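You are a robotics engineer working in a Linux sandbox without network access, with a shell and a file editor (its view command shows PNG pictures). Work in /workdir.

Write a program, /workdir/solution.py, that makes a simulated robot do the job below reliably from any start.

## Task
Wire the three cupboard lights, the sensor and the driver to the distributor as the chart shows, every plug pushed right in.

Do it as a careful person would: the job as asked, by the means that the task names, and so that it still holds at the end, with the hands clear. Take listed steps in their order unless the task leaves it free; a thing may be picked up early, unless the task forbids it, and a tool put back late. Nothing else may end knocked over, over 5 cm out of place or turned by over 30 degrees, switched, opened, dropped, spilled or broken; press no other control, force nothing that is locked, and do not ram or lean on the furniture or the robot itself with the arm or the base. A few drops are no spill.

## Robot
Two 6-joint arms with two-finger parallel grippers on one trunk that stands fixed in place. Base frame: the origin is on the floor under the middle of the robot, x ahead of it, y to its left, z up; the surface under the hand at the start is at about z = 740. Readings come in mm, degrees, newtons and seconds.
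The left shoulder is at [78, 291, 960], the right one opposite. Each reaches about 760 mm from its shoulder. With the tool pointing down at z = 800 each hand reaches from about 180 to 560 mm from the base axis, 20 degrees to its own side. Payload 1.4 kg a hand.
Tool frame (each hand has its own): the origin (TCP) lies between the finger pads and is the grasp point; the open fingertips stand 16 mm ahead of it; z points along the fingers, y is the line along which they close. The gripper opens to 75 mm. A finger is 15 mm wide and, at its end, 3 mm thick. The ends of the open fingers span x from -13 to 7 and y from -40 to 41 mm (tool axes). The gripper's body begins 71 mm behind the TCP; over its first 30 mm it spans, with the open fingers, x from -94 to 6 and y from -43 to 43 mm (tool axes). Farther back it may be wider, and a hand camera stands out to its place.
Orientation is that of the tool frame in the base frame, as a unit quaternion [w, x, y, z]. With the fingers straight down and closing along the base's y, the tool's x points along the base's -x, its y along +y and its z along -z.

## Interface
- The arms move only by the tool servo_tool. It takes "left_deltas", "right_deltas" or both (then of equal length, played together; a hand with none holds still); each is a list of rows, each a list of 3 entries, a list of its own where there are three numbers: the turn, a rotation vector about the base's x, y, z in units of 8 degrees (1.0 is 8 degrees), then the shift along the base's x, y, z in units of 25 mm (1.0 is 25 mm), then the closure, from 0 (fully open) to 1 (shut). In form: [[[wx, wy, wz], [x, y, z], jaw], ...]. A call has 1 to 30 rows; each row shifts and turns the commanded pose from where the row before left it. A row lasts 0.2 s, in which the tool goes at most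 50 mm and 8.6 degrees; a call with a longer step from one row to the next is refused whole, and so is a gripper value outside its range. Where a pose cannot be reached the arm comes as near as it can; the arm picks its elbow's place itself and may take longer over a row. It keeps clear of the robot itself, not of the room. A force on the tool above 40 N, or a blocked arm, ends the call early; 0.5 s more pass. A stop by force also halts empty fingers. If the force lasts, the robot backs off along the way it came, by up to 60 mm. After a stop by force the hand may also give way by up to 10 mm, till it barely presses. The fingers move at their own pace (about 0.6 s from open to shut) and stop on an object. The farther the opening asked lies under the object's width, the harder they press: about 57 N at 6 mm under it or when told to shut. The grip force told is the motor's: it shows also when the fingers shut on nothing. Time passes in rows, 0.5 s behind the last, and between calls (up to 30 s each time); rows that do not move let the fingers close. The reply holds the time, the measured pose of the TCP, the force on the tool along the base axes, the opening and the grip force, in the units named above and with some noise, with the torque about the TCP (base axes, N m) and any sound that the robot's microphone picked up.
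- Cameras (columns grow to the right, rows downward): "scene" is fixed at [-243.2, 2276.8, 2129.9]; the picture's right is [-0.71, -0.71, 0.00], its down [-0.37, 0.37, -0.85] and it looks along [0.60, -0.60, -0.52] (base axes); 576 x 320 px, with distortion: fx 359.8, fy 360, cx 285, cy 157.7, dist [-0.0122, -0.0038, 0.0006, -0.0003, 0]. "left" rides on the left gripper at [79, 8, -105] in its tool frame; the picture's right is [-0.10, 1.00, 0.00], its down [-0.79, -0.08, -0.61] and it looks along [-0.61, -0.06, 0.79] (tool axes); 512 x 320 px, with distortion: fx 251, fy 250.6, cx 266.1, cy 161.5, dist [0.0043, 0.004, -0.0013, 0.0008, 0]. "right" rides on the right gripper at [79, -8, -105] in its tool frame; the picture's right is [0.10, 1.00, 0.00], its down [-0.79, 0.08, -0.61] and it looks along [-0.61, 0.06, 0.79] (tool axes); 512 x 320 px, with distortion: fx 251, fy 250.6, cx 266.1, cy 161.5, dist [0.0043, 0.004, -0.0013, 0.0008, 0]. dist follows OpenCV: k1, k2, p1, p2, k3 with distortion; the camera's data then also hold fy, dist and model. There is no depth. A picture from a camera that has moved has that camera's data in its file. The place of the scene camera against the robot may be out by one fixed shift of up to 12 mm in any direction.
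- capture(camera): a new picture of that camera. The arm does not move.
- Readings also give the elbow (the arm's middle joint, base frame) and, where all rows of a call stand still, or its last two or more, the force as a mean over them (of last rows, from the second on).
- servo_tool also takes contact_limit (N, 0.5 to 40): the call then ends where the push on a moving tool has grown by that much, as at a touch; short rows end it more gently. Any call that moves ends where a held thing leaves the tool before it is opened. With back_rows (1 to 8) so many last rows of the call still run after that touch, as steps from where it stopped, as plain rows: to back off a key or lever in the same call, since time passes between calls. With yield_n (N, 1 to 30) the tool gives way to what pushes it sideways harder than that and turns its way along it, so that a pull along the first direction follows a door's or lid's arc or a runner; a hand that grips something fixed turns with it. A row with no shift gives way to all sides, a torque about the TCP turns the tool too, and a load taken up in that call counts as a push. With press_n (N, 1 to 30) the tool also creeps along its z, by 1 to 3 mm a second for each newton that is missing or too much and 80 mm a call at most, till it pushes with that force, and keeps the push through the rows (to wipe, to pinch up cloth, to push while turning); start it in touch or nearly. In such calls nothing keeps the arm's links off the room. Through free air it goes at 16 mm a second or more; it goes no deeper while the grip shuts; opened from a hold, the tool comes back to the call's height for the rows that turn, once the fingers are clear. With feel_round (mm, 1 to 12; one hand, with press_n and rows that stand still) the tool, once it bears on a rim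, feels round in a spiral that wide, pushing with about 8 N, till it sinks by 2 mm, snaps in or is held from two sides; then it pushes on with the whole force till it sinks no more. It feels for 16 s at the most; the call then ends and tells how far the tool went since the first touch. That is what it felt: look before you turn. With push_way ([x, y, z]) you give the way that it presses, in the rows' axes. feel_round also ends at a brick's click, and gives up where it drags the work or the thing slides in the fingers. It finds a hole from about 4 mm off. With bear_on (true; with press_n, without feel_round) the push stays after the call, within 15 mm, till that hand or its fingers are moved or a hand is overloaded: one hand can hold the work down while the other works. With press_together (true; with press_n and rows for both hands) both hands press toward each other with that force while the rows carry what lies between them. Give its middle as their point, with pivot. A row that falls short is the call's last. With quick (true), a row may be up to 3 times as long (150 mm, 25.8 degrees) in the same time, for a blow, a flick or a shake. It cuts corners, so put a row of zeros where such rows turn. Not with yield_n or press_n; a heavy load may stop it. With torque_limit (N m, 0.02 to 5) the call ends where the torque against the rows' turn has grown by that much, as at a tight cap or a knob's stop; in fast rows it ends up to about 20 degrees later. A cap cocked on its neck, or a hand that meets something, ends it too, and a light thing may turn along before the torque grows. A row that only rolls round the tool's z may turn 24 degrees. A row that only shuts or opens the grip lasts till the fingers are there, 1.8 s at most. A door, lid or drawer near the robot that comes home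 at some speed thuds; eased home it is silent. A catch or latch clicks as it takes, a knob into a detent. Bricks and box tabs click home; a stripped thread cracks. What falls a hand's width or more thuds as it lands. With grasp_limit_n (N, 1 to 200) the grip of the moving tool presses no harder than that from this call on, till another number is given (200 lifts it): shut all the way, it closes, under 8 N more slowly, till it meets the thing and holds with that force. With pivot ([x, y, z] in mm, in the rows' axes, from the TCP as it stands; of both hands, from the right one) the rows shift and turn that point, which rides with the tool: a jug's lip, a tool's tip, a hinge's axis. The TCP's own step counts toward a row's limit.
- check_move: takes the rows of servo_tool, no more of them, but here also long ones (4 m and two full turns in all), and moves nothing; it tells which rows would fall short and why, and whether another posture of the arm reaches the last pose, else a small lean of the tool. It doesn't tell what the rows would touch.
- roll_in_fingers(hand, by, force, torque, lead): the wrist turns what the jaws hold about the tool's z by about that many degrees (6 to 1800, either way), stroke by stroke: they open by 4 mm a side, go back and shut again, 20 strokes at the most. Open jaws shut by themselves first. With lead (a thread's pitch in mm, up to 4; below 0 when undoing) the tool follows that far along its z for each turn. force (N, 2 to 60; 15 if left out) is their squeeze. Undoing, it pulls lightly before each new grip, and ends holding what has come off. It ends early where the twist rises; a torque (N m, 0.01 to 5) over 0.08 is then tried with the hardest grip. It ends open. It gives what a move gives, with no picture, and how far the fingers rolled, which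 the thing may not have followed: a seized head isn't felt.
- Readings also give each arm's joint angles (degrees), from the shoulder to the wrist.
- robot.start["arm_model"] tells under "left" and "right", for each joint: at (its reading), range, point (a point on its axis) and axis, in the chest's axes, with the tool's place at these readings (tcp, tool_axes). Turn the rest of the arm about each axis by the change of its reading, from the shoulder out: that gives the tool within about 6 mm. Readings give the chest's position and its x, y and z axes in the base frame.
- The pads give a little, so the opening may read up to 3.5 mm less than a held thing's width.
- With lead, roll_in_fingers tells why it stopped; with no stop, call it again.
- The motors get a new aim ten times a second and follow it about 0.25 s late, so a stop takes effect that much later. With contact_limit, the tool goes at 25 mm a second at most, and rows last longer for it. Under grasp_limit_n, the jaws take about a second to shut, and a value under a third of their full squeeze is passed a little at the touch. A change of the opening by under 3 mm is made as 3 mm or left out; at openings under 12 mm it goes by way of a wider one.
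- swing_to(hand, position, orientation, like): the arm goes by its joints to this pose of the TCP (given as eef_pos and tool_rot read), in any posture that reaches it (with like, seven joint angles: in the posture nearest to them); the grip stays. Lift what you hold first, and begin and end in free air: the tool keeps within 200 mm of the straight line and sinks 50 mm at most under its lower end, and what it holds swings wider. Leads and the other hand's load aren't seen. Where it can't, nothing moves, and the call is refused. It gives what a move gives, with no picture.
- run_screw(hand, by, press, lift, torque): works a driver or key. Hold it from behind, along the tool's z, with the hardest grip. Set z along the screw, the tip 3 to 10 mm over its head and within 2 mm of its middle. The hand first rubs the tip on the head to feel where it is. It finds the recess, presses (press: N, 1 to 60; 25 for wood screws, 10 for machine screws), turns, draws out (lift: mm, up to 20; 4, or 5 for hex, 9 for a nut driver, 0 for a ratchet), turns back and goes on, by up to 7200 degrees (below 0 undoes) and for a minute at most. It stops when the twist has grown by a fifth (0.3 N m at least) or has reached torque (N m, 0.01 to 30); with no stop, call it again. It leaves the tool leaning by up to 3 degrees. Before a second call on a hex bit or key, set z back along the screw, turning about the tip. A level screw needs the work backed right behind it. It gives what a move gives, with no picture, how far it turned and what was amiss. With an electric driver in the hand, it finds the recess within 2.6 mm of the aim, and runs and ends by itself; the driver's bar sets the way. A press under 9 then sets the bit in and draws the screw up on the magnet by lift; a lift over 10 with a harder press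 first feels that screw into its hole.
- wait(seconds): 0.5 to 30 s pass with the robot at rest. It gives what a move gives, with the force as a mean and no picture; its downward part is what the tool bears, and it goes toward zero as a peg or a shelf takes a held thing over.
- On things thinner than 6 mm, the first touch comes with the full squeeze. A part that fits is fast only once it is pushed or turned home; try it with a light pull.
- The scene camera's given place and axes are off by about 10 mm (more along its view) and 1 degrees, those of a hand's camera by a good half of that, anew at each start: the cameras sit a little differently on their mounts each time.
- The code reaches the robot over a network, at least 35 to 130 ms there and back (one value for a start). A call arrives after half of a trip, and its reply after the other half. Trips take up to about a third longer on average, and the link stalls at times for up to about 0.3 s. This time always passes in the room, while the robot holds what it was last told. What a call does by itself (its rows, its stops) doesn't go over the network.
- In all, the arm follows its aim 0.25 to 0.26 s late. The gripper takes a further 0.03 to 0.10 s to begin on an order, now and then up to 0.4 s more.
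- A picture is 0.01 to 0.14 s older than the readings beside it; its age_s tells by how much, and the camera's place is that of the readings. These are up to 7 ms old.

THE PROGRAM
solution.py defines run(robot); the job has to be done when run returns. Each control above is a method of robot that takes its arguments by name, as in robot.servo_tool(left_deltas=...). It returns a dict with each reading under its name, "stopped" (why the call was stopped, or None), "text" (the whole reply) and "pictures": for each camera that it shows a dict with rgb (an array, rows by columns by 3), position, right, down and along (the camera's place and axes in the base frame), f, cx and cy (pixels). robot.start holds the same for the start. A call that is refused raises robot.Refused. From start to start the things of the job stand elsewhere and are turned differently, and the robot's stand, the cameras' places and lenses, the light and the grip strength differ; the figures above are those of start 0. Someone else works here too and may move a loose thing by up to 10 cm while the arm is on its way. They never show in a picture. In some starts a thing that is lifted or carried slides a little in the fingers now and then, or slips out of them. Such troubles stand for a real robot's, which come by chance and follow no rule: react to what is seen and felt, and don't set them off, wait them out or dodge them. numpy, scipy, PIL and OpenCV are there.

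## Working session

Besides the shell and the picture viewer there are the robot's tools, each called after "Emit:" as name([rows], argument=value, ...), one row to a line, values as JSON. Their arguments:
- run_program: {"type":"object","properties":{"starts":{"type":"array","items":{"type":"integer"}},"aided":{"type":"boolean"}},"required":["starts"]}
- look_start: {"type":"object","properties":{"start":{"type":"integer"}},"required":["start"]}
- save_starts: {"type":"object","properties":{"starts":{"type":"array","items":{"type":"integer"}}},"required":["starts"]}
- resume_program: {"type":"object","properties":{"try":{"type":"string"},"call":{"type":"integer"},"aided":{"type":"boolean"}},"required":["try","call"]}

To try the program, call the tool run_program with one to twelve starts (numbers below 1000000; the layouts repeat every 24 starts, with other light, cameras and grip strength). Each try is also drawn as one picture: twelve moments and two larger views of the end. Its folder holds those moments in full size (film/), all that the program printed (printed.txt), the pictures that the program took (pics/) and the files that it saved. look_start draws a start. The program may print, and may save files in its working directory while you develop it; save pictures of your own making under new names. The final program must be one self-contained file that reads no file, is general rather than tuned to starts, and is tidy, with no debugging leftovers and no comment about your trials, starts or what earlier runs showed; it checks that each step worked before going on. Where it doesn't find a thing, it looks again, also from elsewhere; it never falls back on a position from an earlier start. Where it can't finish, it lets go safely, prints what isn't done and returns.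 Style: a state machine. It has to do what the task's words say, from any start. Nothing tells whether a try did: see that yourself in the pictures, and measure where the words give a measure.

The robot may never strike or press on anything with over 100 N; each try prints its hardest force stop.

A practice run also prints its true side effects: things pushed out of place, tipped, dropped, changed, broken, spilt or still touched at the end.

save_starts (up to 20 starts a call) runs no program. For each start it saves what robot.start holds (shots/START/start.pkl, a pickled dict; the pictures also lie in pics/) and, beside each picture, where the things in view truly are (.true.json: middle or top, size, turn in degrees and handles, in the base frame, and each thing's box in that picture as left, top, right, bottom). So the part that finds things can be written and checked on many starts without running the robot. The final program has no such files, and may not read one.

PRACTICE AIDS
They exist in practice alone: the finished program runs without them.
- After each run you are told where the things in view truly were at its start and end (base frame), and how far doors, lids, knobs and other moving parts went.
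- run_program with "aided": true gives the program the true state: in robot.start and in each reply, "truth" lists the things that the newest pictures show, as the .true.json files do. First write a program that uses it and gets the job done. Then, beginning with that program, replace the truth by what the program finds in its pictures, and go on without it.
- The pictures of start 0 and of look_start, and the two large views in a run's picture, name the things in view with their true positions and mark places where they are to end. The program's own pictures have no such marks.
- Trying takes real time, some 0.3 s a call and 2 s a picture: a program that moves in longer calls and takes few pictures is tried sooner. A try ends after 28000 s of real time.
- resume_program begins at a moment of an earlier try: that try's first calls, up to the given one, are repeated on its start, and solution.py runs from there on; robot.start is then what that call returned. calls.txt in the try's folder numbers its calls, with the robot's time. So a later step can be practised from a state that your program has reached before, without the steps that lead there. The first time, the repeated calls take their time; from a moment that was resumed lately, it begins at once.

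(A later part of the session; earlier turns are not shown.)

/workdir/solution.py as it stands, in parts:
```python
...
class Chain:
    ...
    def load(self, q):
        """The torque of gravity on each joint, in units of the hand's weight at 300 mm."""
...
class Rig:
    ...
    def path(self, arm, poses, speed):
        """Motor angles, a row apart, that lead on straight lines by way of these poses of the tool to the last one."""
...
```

Emit:
run_program(starts=[314,315,316,563,317,318,319,330,320,321,322,325])

```text
start 314: the program ran to its end; ended at 1387 s after 875 calls; force stops 0; side effects: none; picture: runs/067_start314/film.png
truly, at the start (base frame, mm): white lead middle [349.0, 94.0, 742.0]; white plug middle [393.0, 324.0, 746.0], turned -95.0 degrees; white plug middle [307.0, -138.0, 746.0], turned 74.0 degrees; white lead middle [364.0, 30.0, 743.0]; white plug middle [342.0, 264.0, 746.0], turned -79.0 degrees; white plug middle [360.0, -204.0, 746.0], turned 56.0 degrees; white lead middle [416.0, 101.0, 742.0]; white plug middle [458.0, 333.0, 746.0], turned -138.0 degrees; white plug middle [373.0, -132.0, 746.0], turned 86.0 degrees; black lead middle [441.0, 27.0, 744.0]; black plug middle [390.0, 170.0, 747.0], turned -65.0 degrees; black plug middle [471.0, -124.0, 746.0], turned -180.0 degrees; red lead middle [434.0, -286.0, 747.0]; red plug middle [350.0, -299.0, 746.0], turned 65.0 degrees; manifold leaflet middle [709.0, -260.0, 873.0], turned 90.0 degrees
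truly, at the end (base frame, mm): white lead middle [372.0, 67.0, 754.0]; white plug middle [468.0, -88.0, 771.0], turned 2.0 degrees; white lead middle [403.0, -154.0, 758.0]; white plug middle [468.0, -120.0, 771.0], turned -122.0 degrees; white plug middle [468.0, -295.0, 771.0], turned 90.0 degrees; white lead middle [349.0, 70.0, 750.0]; white plug middle [468.0, 141.0, 771.0], turned 50.0 degrees; white plug middle [468.0, -24.0, 771.0], turned 27.0 degrees; black lead middle [441.0, 8.0, 760.0]; black plug middle [470.0, 67.0, 771.0], turned -113.0 degrees; black plug middle [470.0, 8.0, 771.0], turned -83.0 degrees; red lead middle [406.0, -180.0, 760.0]; red plug middle [468.0, -152.0, 771.0], turned -158.0 degrees; blue rag middle [38.0, -729.0, 843.0], its own corners [[142.0, -609.0, 843.0], [-75.0, -623.0, 844.0], [-63.0, -842.0, 843.0], [155.0, -829.0, 844.0]], 100% lying open
Done: all nine plugs are in.

start 315: the program ran to its end; ended at 1153 s after 697 calls; force stops 0; side effects: none; picture: runs/067_start315/film.png
truly, at the start (base frame, mm): white lead middle [288.0, 134.0, 742.0]; white plug middle [303.0, 369.0, 746.0], turned -87.0 degrees; white plug middle [275.0, -102.0, 746.0], turned 76.0 degrees; white lead middle [331.0, 143.0, 742.0]; white plug middle [340.0, 379.0, 746.0], turned -101.0 degrees; white plug middle [323.0, -93.0, 746.0], turned 68.0 degrees; white lead middle [372.0, 145.0, 742.0]; white plug middle [371.0, 381.0, 746.0], turned -111.0 degrees; white plug middle [373.0, -92.0, 746.0], turned 73.0 degrees; black lead middle [466.0, 146.0, 743.0]; black plug middle [457.0, 299.0, 746.0], turned -109.0 degrees; black plug middle [472.0, -8.0, 746.0], turned 104.0 degrees; red lead middle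 [413.0, -193.0, 747.0]; red plug middle [312.0, -223.0, 746.0], turned 51.0 degrees
truly, at the end (base frame, mm): white lead middle [348.0, -105.0, 754.0]; white plug middle [468.0, -20.0, 771.0], turned 94.0 degrees; white plug middle [468.0, -195.0, 772.0], turned -167.0 degrees; white lead middle [372.0, 171.0, 752.0]; white plug middle [468.0, 12.0, 771.0], turned 53.0 degrees; white lead middle [400.0, 186.0, 755.0]; white plug middle [468.0, 76.0, 771.0], turned 90.0 degrees; black lead middle [388.0, 148.0, 756.0]; black plug middle [470.0, 167.0, 771.0], turned 143.0 degrees; black plug middle [470.0, 108.0, 771.0], turned 78.0 degrees; red lead middle [405.0, -89.0, 758.0]; red plug middle [468.0, -52.0, 772.0], turned -156.0 degrees; blue rag middle [38.0, -629.0, 843.0], its own corners [[142.0, -509.0, 843.0], [-75.0, -523.0, 844.0], [-63.0, -742.0, 843.0], [155.0, -729.0, 844.0]], 100% lying open
Done: all nine plugs are in.

start 316: the program ran to its end; ended at 1637 s after 948 calls; force stops 0; side effects: none; picture: runs/067_start316/film.png
truly, at the start (base frame, mm): white lead middle [325.0, 50.0, 742.0]; white plug middle [318.0, 287.0, 746.0], turned -82.0 degrees; white plug middle [333.0, -186.0, 746.0], turned 81.0 degrees; white lead middle [455.0, 22.0, 742.0]; white plug middle [399.0, 251.0, 746.0], turned -91.0 degrees; white plug middle [507.0, -207.0, 746.0], turned 92.0 degrees; white lead middle [488.0, -18.0, 743.0]; white plug middle [511.0, 217.0, 746.0], turned -141.0 degrees; white plug middle [446.0, -249.0, 746.0], turned 157.0 degrees; black lead middle [484.0, -7.0, 744.0]; black plug middle [460.0, 141.0, 746.0], turned 20.0 degrees; black plug middle [453.0, -154.0, 746.0], turned 56.0 degrees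; red lead middle [465.0, -236.0, 747.0]; red plug middle [367.0, -247.0, 746.0], turned 75.0 degrees
truly, at the end (base frame, mm): white lead middle [398.0, -157.0, 756.0]; white plug middle [518.0, -70.0, 771.0], turned 176.0 degrees; white plug middle [518.0, -245.0, 771.0], turned 90.0 degrees; white lead middle [424.0, 120.0, 752.0]; white plug middle [518.0, 275.0, 771.0], turned -31.0 degrees; white plug middle [518.0, -38.0, 771.0], turned 45.0 degrees; white lead middle [464.0, 101.0, 752.0]; white plug middle [518.0, 191.0, 771.0], turned 170.0 degrees; white plug middle [518.0, 26.0, 771.0], turned -41.0 degrees; black lead middle [443.0, 99.0, 755.0]; black plug middle [520.0, 117.0, 771.0], turned -90.0 degrees; black plug middle [520.0, 58.0, 771.0], turned 90.0 degrees; red lead middle [455.0, -134.0, 756.0]; red plug middle [518.0, -102.0, 772.0], turned -178.0 degrees; blue rag middle [88.0, -679.0, 843.0], its own corners [[192.0, -559.0, 843.0], [-25.0, -573.0, 844.0], [-13.0, -792.0, 843.0], [205.0, -779.0, 844.0]], 100% lying open
Could not plug it in: the plug does not go home.
Could not plug it in: the plug does not go home.
Done: all nine plugs are in.

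start 563: the program ran to its end; ended at 2631 s after 1386 calls; force stops 0; side effects: none; picture: runs/067_start563/film.png
truly, at the start (base frame, mm): white lead middle [486.0, -97.0, 742.0]; white plug middle [671.0, 49.0, 746.0], turned -135.0 degrees; white plug middle [302.0, -246.0, 746.0], turned 28.0 degrees; white lead middle [571.0, -217.0, 742.0]; white plug middle [736.0, -48.0, 746.0], turned -143.0 degrees; white plug middle [407.0, -388.0, 746.0], turned 26.0 degrees; white lead middle [495.0, -194.0, 742.0]; white plug middle [658.0, -23.0, 746.0], turned -153.0 degrees; white plug middle [332.0, -365.0, 746.0], turned 31.0 degrees; black lead middle [559.0, -173.0, 743.0]; black plug middle [668.0, -66.0, 746.0], turned -158.0 degrees; black plug middle [447.0, -278.0, 746.0], turned 55.0 degrees; red lead middle [310.0, -446.0, 747.0]; manifold leaflet middle [530.0, -615.0, 873.0], turned 45.0 degrees
truly, at the end (base frame, mm): white lead middle [314.0, -320.0, 753.0]; white plug middle [458.0, -345.0, 771.0], turned -170.0 degrees; white plug middle [335.0, -469.0, 771.0], turned -104.0 degrees; white lead middle [505.0, -191.0, 759.0]; white plug middle [643.0, -161.0, 771.0], turned -134.0 degrees; white plug middle [526.0, -277.0, 771.0], turned -173.0 degrees; white lead middle [526.0, -154.0, 750.0]; white plug middle [702.0, -101.0, 771.0], turned 47.0 degrees; white plug middle [481.0, -322.0, 770.0], turned -58.0 degrees; black lead middle [520.0, -173.0, 759.0]; black plug middle [592.0, -214.0, 771.0], turned 161.0 degrees; black plug middle [550.0, -256.0, 771.0], turned -109.0 degrees; red lead middle [367.0, -347.0, 759.0]; red plug middle [436.0, -368.0, 772.0], turned 150.0 degrees; manifold leaflet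 middle [530.0, -615.0, 873.0], turned 45.0 degrees
Could not plug it in: the plug does not go home.
Could not plug it in: the plug does not go home.
Could not pick up the plug: the right hand cannot reach [508.0, -59.0, 830.0].
Could not plug it in: the plug does not go home.
Could not plug it in: the plug does not go home.
Done: all nine plugs are in.

start 317: the program ran to its end; ended at 1195 s after 728 calls; force stops 0; side effects: none; picture: runs/067_start317/film.png
truly, at the start (base frame, mm): white lead middle [291.0, 101.0, 742.0]; white plug middle [311.0, 336.0, 746.0], turned -89.0 degrees; white plug middle [273.0, -135.0, 746.0], turned 75.0 degrees; white lead middle [394.0, 172.0, 742.0]; white plug middle [449.0, 402.0, 746.0], turned -106.0 degrees; white plug middle [338.0, -58.0, 746.0], turned 60.0 degrees; white lead middle [401.0, 44.0, 743.0]; white plug middle [391.0, 279.0, 746.0], turned -111.0 degrees; white plug middle [398.0, -192.0, 746.0], turned 66.0 degrees; black lead middle [445.0, 134.0, 743.0]; black plug middle [442.0, 288.0, 746.0], turned -112.0 degrees; black plug middle [446.0, -19.0, 746.0], turned 100.0 degrees; red lead middle [422.0, -201.0, 747.0]; red plug middle [330.0, -245.0, 746.0], turned 33.0 degrees
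truly, at the end (base frame, mm): white lead middle [348.0, -110.0, 753.0]; white plug middle [468.0, -20.0, 771.0], turned 114.0 degrees; white plug middle [468.0, -195.0, 771.0], turned -163.0 degrees; white lead middle [374.0, 174.0, 752.0]; white plug middle [468.0, 325.0, 771.0], turned -125.0 degrees; white plug middle [468.0, 12.0, 771.0], turned 67.0 degrees; white lead middle [431.0, 115.0, 751.0]; white plug middle [468.0, 241.0, 771.0], turned -172.0 degrees; white plug middle [468.0, 76.0, 771.0], turned 164.0 degrees; black lead middle [388.0, 144.0, 758.0]; black plug middle [470.0, 167.0, 771.0], turned 170.0 degrees; black plug middle [471.0, 108.0, 771.0], turned 10.0 degrees; red lead middle [405.0, -88.0, 760.0]; red plug middle [468.0, -52.0, 772.0], turned 177.0 degrees; blue rag middle [38.0, -629.0, 843.0], its own corners [[142.0, -509.0, 843.0], [-75.0, -523.0, 844.0], [-63.0, -742.0, 843.0], [155.0, -729.0, 844.0]], 100% lying open
Done: all nine plugs are in.

start 318: the program ran to its end; ended at 1349 s after 836 calls; force stops 0; side effects: none; picture: runs/067_start318/film.png
truly, at the start (base frame, mm): white lead middle [373.0, 156.0, 743.0]; white plug middle [444.0, 378.0, 746.0], turned -77.0 degrees; white plug middle [307.0, -69.0, 747.0], turned 81.0 degrees; white lead middle [312.0, 76.0, 742.0]; white plug middle [354.0, -155.0, 746.0], turned 77.0 degrees; white lead middle [370.0, 151.0, 743.0]; white plug middle [366.0, 386.0, 746.0], turned -83.0 degrees; white plug middle [366.0, -84.0, 746.0], turned 77.0 degrees; black lead middle [440.0, 36.0, 743.0]; black plug middle [471.0, 186.0, 746.0], turned -124.0 degrees; black plug middle [407.0, -114.0, 746.0], turned 89.0 degrees; red lead middle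 [434.0, -203.0, 747.0]; red plug middle [351.0, -254.0, 746.0], turned 44.0 degrees; manifold leaflet middle [709.0, -160.0, 873.0], turned 90.0 degrees
truly, at the end (base frame, mm): white lead middle [387.0, 155.0, 758.0]; white plug middle [468.0, 76.0, 771.0], turned 54.0 degrees; white lead middle [349.0, -106.0, 753.0]; white plug middle [468.0, -20.0, 771.0], turned 111.0 degrees; white plug middle [468.0, -195.0, 771.0], turned -107.0 degrees; white lead middle [375.0, 172.0, 753.0]; white plug middle [468.0, 12.0, 771.0], turned 1.0 degrees; black lead middle [388.0, 146.0, 759.0]; black plug middle [470.0, 167.0, 771.0], turned 150.0 degrees; black plug middle [470.0, 108.0, 771.0], turned 80.0 degrees; red lead middle [405.0, -85.0, 758.0]; red plug middle [468.0, -52.0, 772.0], turned 180.0 degrees; blue rag middle [38.0, -629.0, 843.0], its own corners [[142.0, -509.0, 843.0], [-75.0, -523.0, 844.0], [-63.0, -742.0, 843.0], [155.0, -729.0, 844.0]], 100% lying open
Could not see how the plug sits in the fingers: it hangs askew in the fingers.
Could not pick up the plug: something lies under the fingers.
Done: all nine plugs are in.

start 319: the program ran to its end; ended at 1214 s after 776 calls; force stops 0; side effects: none; picture: runs/067_start319/film.png
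truly, at the start (base frame, mm): white lead middle [261.0, 41.0, 742.0]; white lead middle [302.0, 104.0, 742.0]; white plug middle [323.0, 340.0, 746.0], turned -104.0 degrees; white plug middle [283.0, -131.0, 746.0], turned 66.0 degrees; white lead middle [431.0, 89.0, 742.0]; white plug middle [468.0, 322.0, 746.0], turned -138.0 degrees; white plug middle [393.0, -144.0, 746.0], turned 53.0 degrees; black lead middle [470.0, 94.0, 743.0]; black plug middle [469.0, 247.0, 746.0], turned -179.0 degrees; black plug middle [473.0, -60.0, 746.0], turned 159.0 degrees; red lead middle [420.0, -190.0, 747.0]; red plug middle [330.0, -206.0, 746.0], turned 47.0 degrees; wiring chart middle [713.0, 292.0, 872.0], turned -88.0 degrees; manifold leaflet middle [709.0, -160.0, 873.0], turned 90.0 degrees
truly, at the end (base frame, mm): white lead middle [348.0, -104.0, 753.0]; white plug middle [468.0, -20.0, 771.0], turned 146.0 degrees; white plug middle [468.0, -195.0, 771.0], turned -156.0 degrees; white lead middle [372.0, 170.0, 752.0]; white plug middle [468.0, 12.0, 771.0], turned 30.0 degrees; white lead middle [420.0, 134.0, 753.0]; white plug middle [468.0, 76.0, 771.0], turned -167.0 degrees; black lead middle [389.0, 140.0, 757.0]; black plug middle [470.0, 167.0, 771.0], turned -177.0 degrees; black plug middle [470.0, 108.0, 771.0], turned -7.0 degrees; red lead middle [405.0, -84.0, 758.0]; red plug middle [468.0, -52.0, 771.0], turned -169.0 degrees; blue rag middle [38.0, -629.0, 843.0], its own corners [[142.0, -509.0, 843.0], [-75.0, -523.0, 844.0], [-63.0, -742.0, 843.0], [155.0, -729.0, 844.0]], 100% lying open
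Done: all nine plugs are in.

start 330: the program ran to its end; ended at 1175 s after 728 calls; force stops 0; side effects: none; picture: runs/067_start330/film.png
truly, at the start (base frame, mm): white lead middle [330.0, 192.0, 743.0]; white plug middle [336.0, 428.0, 746.0], turned 180.0 degrees; white plug middle [327.0, -43.0, 746.0], turned 117.0 degrees; white lead middle [306.0, 107.0, 742.0]; white plug middle [343.0, 339.0, 746.0], turned -161.0 degrees; white plug middle [282.0, -128.0, 746.0], turned 63.0 degrees; white lead middle [429.0, 124.0, 742.0]; white plug middle [448.0, 360.0, 746.0], turned -119.0 degrees; white plug middle [411.0, -111.0, 746.0], turned 63.0 degrees; black lead middle [440.0, 106.0, 743.0]; black plug middle [450.0, 259.0, 746.0], turned 141.0 degrees; black plug middle [426.0, -47.0, 746.0], turned -113.0 degrees; red lead middle [438.0, -192.0, 747.0]; red plug middle [361.0, -211.0, 746.0], turned 52.0 degrees
truly, at the end (base frame, mm): white lead middle [375.0, 157.0, 755.0]; white plug middle [468.0, 11.0, 771.0], turned -7.0 degrees; white lead middle [363.0, -72.0, 752.0]; white plug middle [467.0, -20.0, 771.0], turned 141.0 degrees; white plug middle [468.0, -195.0, 771.0], turned -136.0 degrees; white lead middle [389.0, 167.0, 759.0]; white plug middle [467.0, 77.0, 771.0], turned -147.0 degrees; black lead middle [395.0, 155.0, 756.0]; black plug middle [470.0, 167.0, 771.0], turned -6.0 degrees; black plug middle [470.0, 108.0, 771.0], turned 61.0 degrees; red lead middle [405.0, -83.0, 755.0]; red plug middle [468.0, -52.0, 771.0], turned -113.0 degrees; blue rag middle [38.0, -629.0, 843.0], its own corners [[142.0, -509.0, 843.0], [-75.0, -523.0, 844.0], [-63.0, -742.0, 843.0], [155.0, -729.0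, 844.0]], 100% lying open
Done: all nine plugs are in.

start 320: the program ran to its end; ended at 1137 s after 707 calls; force stops 0; side effects: none; picture: runs/067_start320/film.png
truly, at the start (base frame, mm): white lead middle [289.0, 161.0, 742.0]; white plug middle [315.0, -74.0, 746.0], turned 86.0 degrees; white lead middle [424.0, 43.0, 742.0]; white plug middle [472.0, 272.0, 746.0], turned -86.0 degrees; white plug middle [383.0, -189.0, 746.0], turned 61.0 degrees; white lead middle [350.0, 140.0, 742.0]; white plug middle [311.0, 373.0, 746.0], turned -102.0 degrees; white plug middle [389.0, -93.0, 746.0], turned 81.0 degrees; black lead middle [441.0, 185.0, 744.0]; black plug middle [418.0, 336.0, 746.0], turned -7.0 degrees; black plug middle [465.0, 33.0, 746.0], turned 45.0 degrees; red lead middle [412.0, -188.0, 747.0]; red plug middle [315.0, -199.0, 746.0], turned 51.0 degrees
truly, at the end (base frame, mm): white lead middle [348.0, -105.0, 753.0]; white plug middle [468.0, -20.0, 771.0], turned 122.0 degrees; white plug middle [468.0, -195.0, 771.0], turned -62.0 degrees; white lead middle [418.0, 137.0, 761.0]; white plug middle [468.0, 76.0, 771.0], turned 133.0 degrees; white lead middle [384.0, 169.0, 751.0]; white plug middle [468.0, 12.0, 771.0], turned 89.0 degrees; black lead middle [387.0, 144.0, 757.0]; black plug middle [470.0, 167.0, 771.0], turned 139.0 degrees; black plug middle [470.0, 108.0, 771.0], turned 14.0 degrees; red lead middle [404.0, -85.0, 758.0]; red plug middle [468.0, -52.0, 771.0], turned -158.0 degrees; blue rag middle [38.0, -629.0, 843.0], its own corners [[142.0, -509.0, 843.0], [-75.0, -523.0, 844.0], [-63.0, -742.0, 843.0], [155.0, -729.0, 844.0]], 100% lying open
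Done: all nine plugs are in.

start 321: the program ran to its end; ended at 1325 s after 791 calls; force stops 0; side effects: none; picture: runs/067_start321/film.png
truly, at the start (base frame, mm): white lead middle [303.0, 129.0, 743.0]; white plug middle [294.0, 365.0, 746.0], turned -39.0 degrees; white plug middle [335.0, -104.0, 747.0], turned 103.0 degrees; white lead middle [413.0, 152.0, 742.0]; white plug middle [470.0, 381.0, 746.0], turned -117.0 degrees; white plug middle [358.0, -77.0, 746.0], turned 53.0 degrees; white lead middle [322.0, -29.0, 742.0]; white plug middle [372.0, 202.0, 746.0], turned 166.0 degrees; white plug middle [272.0, -260.0, 746.0], turned -126.0 degrees; black lead middle [451.0, 92.0, 743.0]; black plug middle [448.0, 246.0, 746.0], turned -126.0 degrees; black plug middle [454.0, -62.0, 746.0], turned 104.0 degrees; red lead middle [421.0, -237.0, 747.0]; red plug middle [333.0, -242.0, 746.0], turned 52.0 degrees; wiring chart middle [711.0, 233.0, 872.0], turned -89.0 degrees
truly, at the end (base frame, mm): white lead middle [371.0, 110.0, 755.0]; white plug middle [468.0, -38.0, 771.0], turned -47.0 degrees; white lead middle [350.0, 117.0, 751.0]; white plug middle [468.0, 191.0, 771.0], turned -5.0 degrees; white plug middle [468.0, 25.0, 771.0], turned -71.0 degrees; white lead middle [372.0, -117.0, 753.0]; white plug middle [468.0, -70.0, 771.0], turned -147.0 degrees; white plug middle [468.0, -245.0, 771.0], turned -64.0 degrees; black lead middle [394.0, 102.0, 754.0]; black plug middle [470.0, 117.0, 771.0], turned -148.0 degrees; black plug middle [470.0, 58.0, 771.0], turned -87.0 degrees; red lead middle [405.0, -135.0, 754.0]; red plug middle [468.0, -102.0, 772.0], turned -176.0 degrees; blue rag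 middle [38.0, -679.0, 843.0], its own corners [[142.0, -559.0, 843.0], [-75.0, -573.0, 844.0], [-63.0, -792.0, 843.0], [155.0, -779.0, 844.0]], 100% lying open
Done: all nine plugs are in.

start 322: the program ran to its end; ended at 1627 s after 948 calls; force stops 0; side effects: none; picture: runs/067_start322/film.png
truly, at the start (base frame, mm): white lead middle [291.0, 89.0, 742.0]; white plug middle [302.0, 325.0, 746.0], turned -86.0 degrees; white plug middle [282.0, -147.0, 746.0], turned 77.0 degrees; white lead middle [337.0, 51.0, 742.0]; white plug middle [351.0, 287.0, 746.0], turned -102.0 degrees; white plug middle [325.0, -185.0, 746.0], turned 67.0 degrees; white lead middle [460.0, 168.0, 742.0]; white plug middle [446.0, 403.0, 746.0], turned -109.0 degrees; white plug middle [473.0, -68.0, 746.0], turned 77.0 degrees; black lead middle [457.0, 40.0, 744.0]; black plug middle [471.0, 193.0, 747.0], turned -93.0 degrees; black plug middle [438.0, -113.0, 746.0], turned 173.0 degrees; red lead middle [425.0, -253.0, 747.0]; red plug middle [338.0, -296.0, 746.0], turned 16.0 degrees
truly, at the end (base frame, mm): white lead middle [349.0, -162.0, 753.0]; white plug middle [468.0, -70.0, 771.0], turned 30.0 degrees; white plug middle [468.0, -245.0, 771.0], turned -159.0 degrees; white lead middle [376.0, 111.0, 758.0]; white plug middle [467.0, -38.0, 771.0], turned -12.0 degrees; white lead middle [358.0, 141.0, 750.0]; white plug middle [468.0, 191.0, 771.0], turned -7.0 degrees; white plug middle [468.0, 26.0, 771.0], turned 38.0 degrees; black lead middle [388.0, 96.0, 758.0]; black plug middle [470.0, 117.0, 771.0], turned -106.0 degrees; black plug middle [470.0, 58.0, 771.0], turned -64.0 degrees; red lead middle [404.0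, -136.0, 758.0]; red plug middle [468.0, -102.0, 771.0], turned 177.0 degrees; blue rag middle [38.0, -679.0, 843.0], its own corners [[142.0, -559.0, 843.0], [-75.0, -573.0, 844.0], [-63.0, -792.0, 843.0], [155.0, -779.0, 844.0]], 100% lying open
Could not pick up the plug: something lies under the fingers.
Could not pick up the plug: something lies under the fingers.
Could not pick up the plug: something lies under the fingers.
Could not pick up the plug: something lies under the fingers.
Done: all nine plugs are in.

start 325: the program ran to its end; ended at 1191 s after 744 calls; force stops 0; side effects: none; picture: runs/067_start325/film.png
truly, at the start (base frame, mm): white lead middle [280.0, 129.0, 742.0]; white plug middle [286.0, 365.0, 746.0], turned -85.0 degrees; white plug middle [276.0, -107.0, 746.0], turned 78.0 degrees; white lead middle [396.0, 188.0, 742.0]; white plug middle [455.0, 417.0, 746.0], turned -125.0 degrees; white plug middle [339.0, -41.0, 746.0], turned 48.0 degrees; white lead middle [464.0, 39.0, 742.0]; white plug middle [467.0, 275.0, 746.0], turned -109.0 degrees; white plug middle [457.0, -197.0, 746.0], turned 70.0 degrees; black lead middle [448.0, 130.0, 743.0]; black plug middle [445.0, 283.0, 746.0], turned -114.0 degrees; black plug middle [454.0, -24.0, 746.0], turned 108.0 degrees; red lead middle [417.0, -201.0, 747.0]; red plug middle [324.0, -241.0, 746.0], turned 15.0 degrees
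truly, at the end (base frame, mm): white lead middle [348.0, -104.0, 752.0]; white plug middle [468.0, -20.0, 771.0], turned -10.0 degrees; white plug middle [468.0, -195.0, 771.0], turned -13.0 degrees; white lead middle [390.0, 167.0, 751.0]; white plug middle [468.0, 11.0, 771.0], turned 96.0 degrees; white lead middle [422.0, 166.0, 753.0]; white plug middle [468.0, 75.0, 771.0], turned 148.0 degrees; black lead middle [386.0, 140.0, 758.0]; black plug middle [470.0, 167.0, 771.0], turned 160.0 degrees; black plug middle [470.0, 108.0, 771.0], turned 22.0 degrees; red lead middle [405.0, -94.0, 757.0]; red plug middle [468.0, -52.0, 771.0], turned 131.0 degrees; blue rag middle [38.0, -629.0, 843.0], its own corners [[142.0, -509.0, 843.0], [-75.0, -523.0, 844.0], [-63.0, -742.0, 843.0], [155.0, -729.0, 844.0]], 100% lying open
Done: all nine plugs are in.
```

```bash
cd /workdir; cmp solution.py old/final067.py && echo same; python3 dev/lamps.py 067_start314:0:-100 067_start315 067_start318 067_start319 067_start330 067_start320 067_start321:0:-50 067_start322:0:-50 067_start325; cp view/a.png view/b.png; python3 - <<'EOF'
import glob,json,cv2,numpy as np,os
ims=[]
P=np.array([[468,325,771],[468,241,771],[468,76,771],[468,12,771],[350,170,750],[400,340,750],[400,0,750]],float)
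for s in (315,318,319,330,320,325):
    files=sorted([f for f in glob.glob(f'runs/067_start{s}/pics/*.png') if 'scene' not in f],key=lambda f:int(os.path.basename(f).split('_')[0]))[-32:]
    best=None
    for n,f in enumerate(files):
        j=json.load(open(f[:-4]+'.json')); d=P-j['position']; z=d@j['along']
        u,v=j['f']*(d@j['right'])/z+j['cx'],j['f']*(d@j['down'])/z+j['cy']
        ok=(z>0)&(u>5)&(u<507)&(v>5)&(v<315)&~((v>140)&(abs(u-256)<0.6*(v-135)))
        sc=ok.sum()+0.01*n
        if best is None or sc>best[0]: best=(sc,f)
    im=np.uint8(255*(cv2.imread(best[1])/255.)**0.75); cv2.putText(im,f"{s} {os.path.basename(best[1])}",(2,14),0,0.5,(0,255,255),1); ims.append(im)
cv2.imwrite('view/a.png',np.vstack([np.hstack(ims[:3]),np.hstack(ims[3:])]))
EOF
```

```text
same
```

View /workdir/view/b.png

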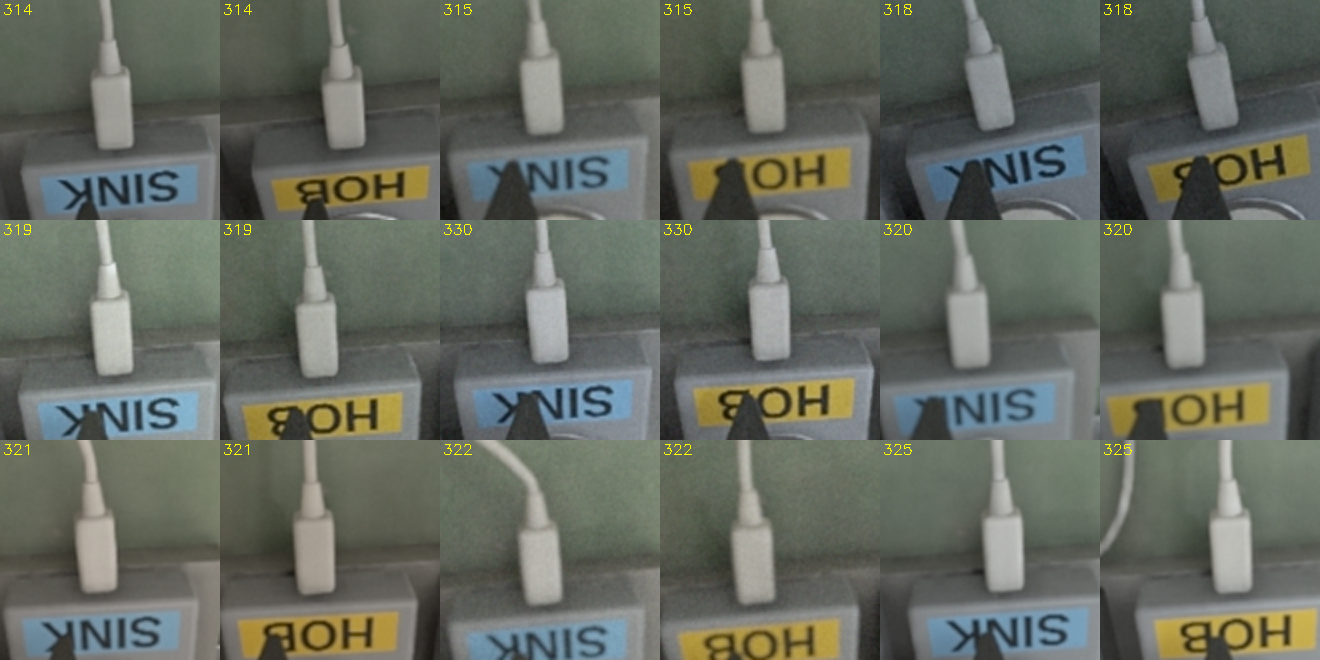

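View /workdir/view/a.png

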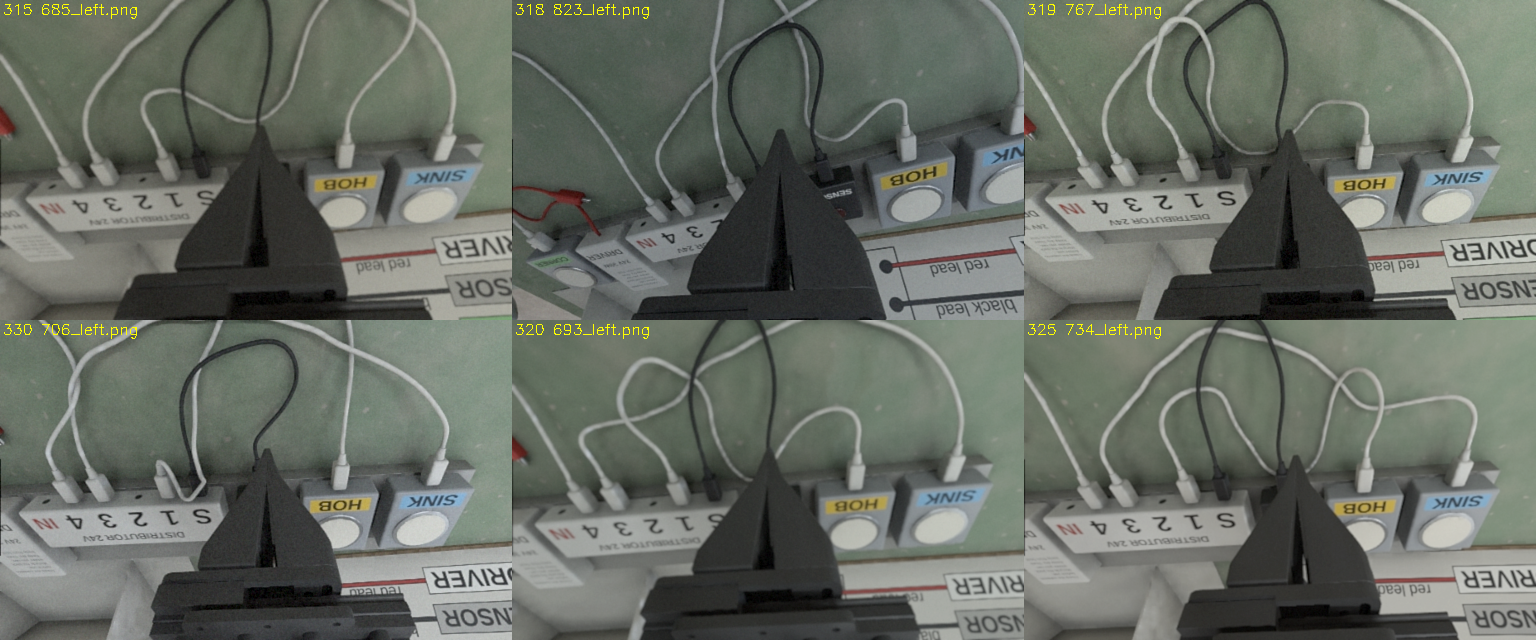

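```bash
cd /workdir && cmp solution.py old/final067.py && echo identical && python3 -m py_compile solution.py && echo compiles && wc -l solution.py
```

```text
identical
compiles
2419 solution.py
```

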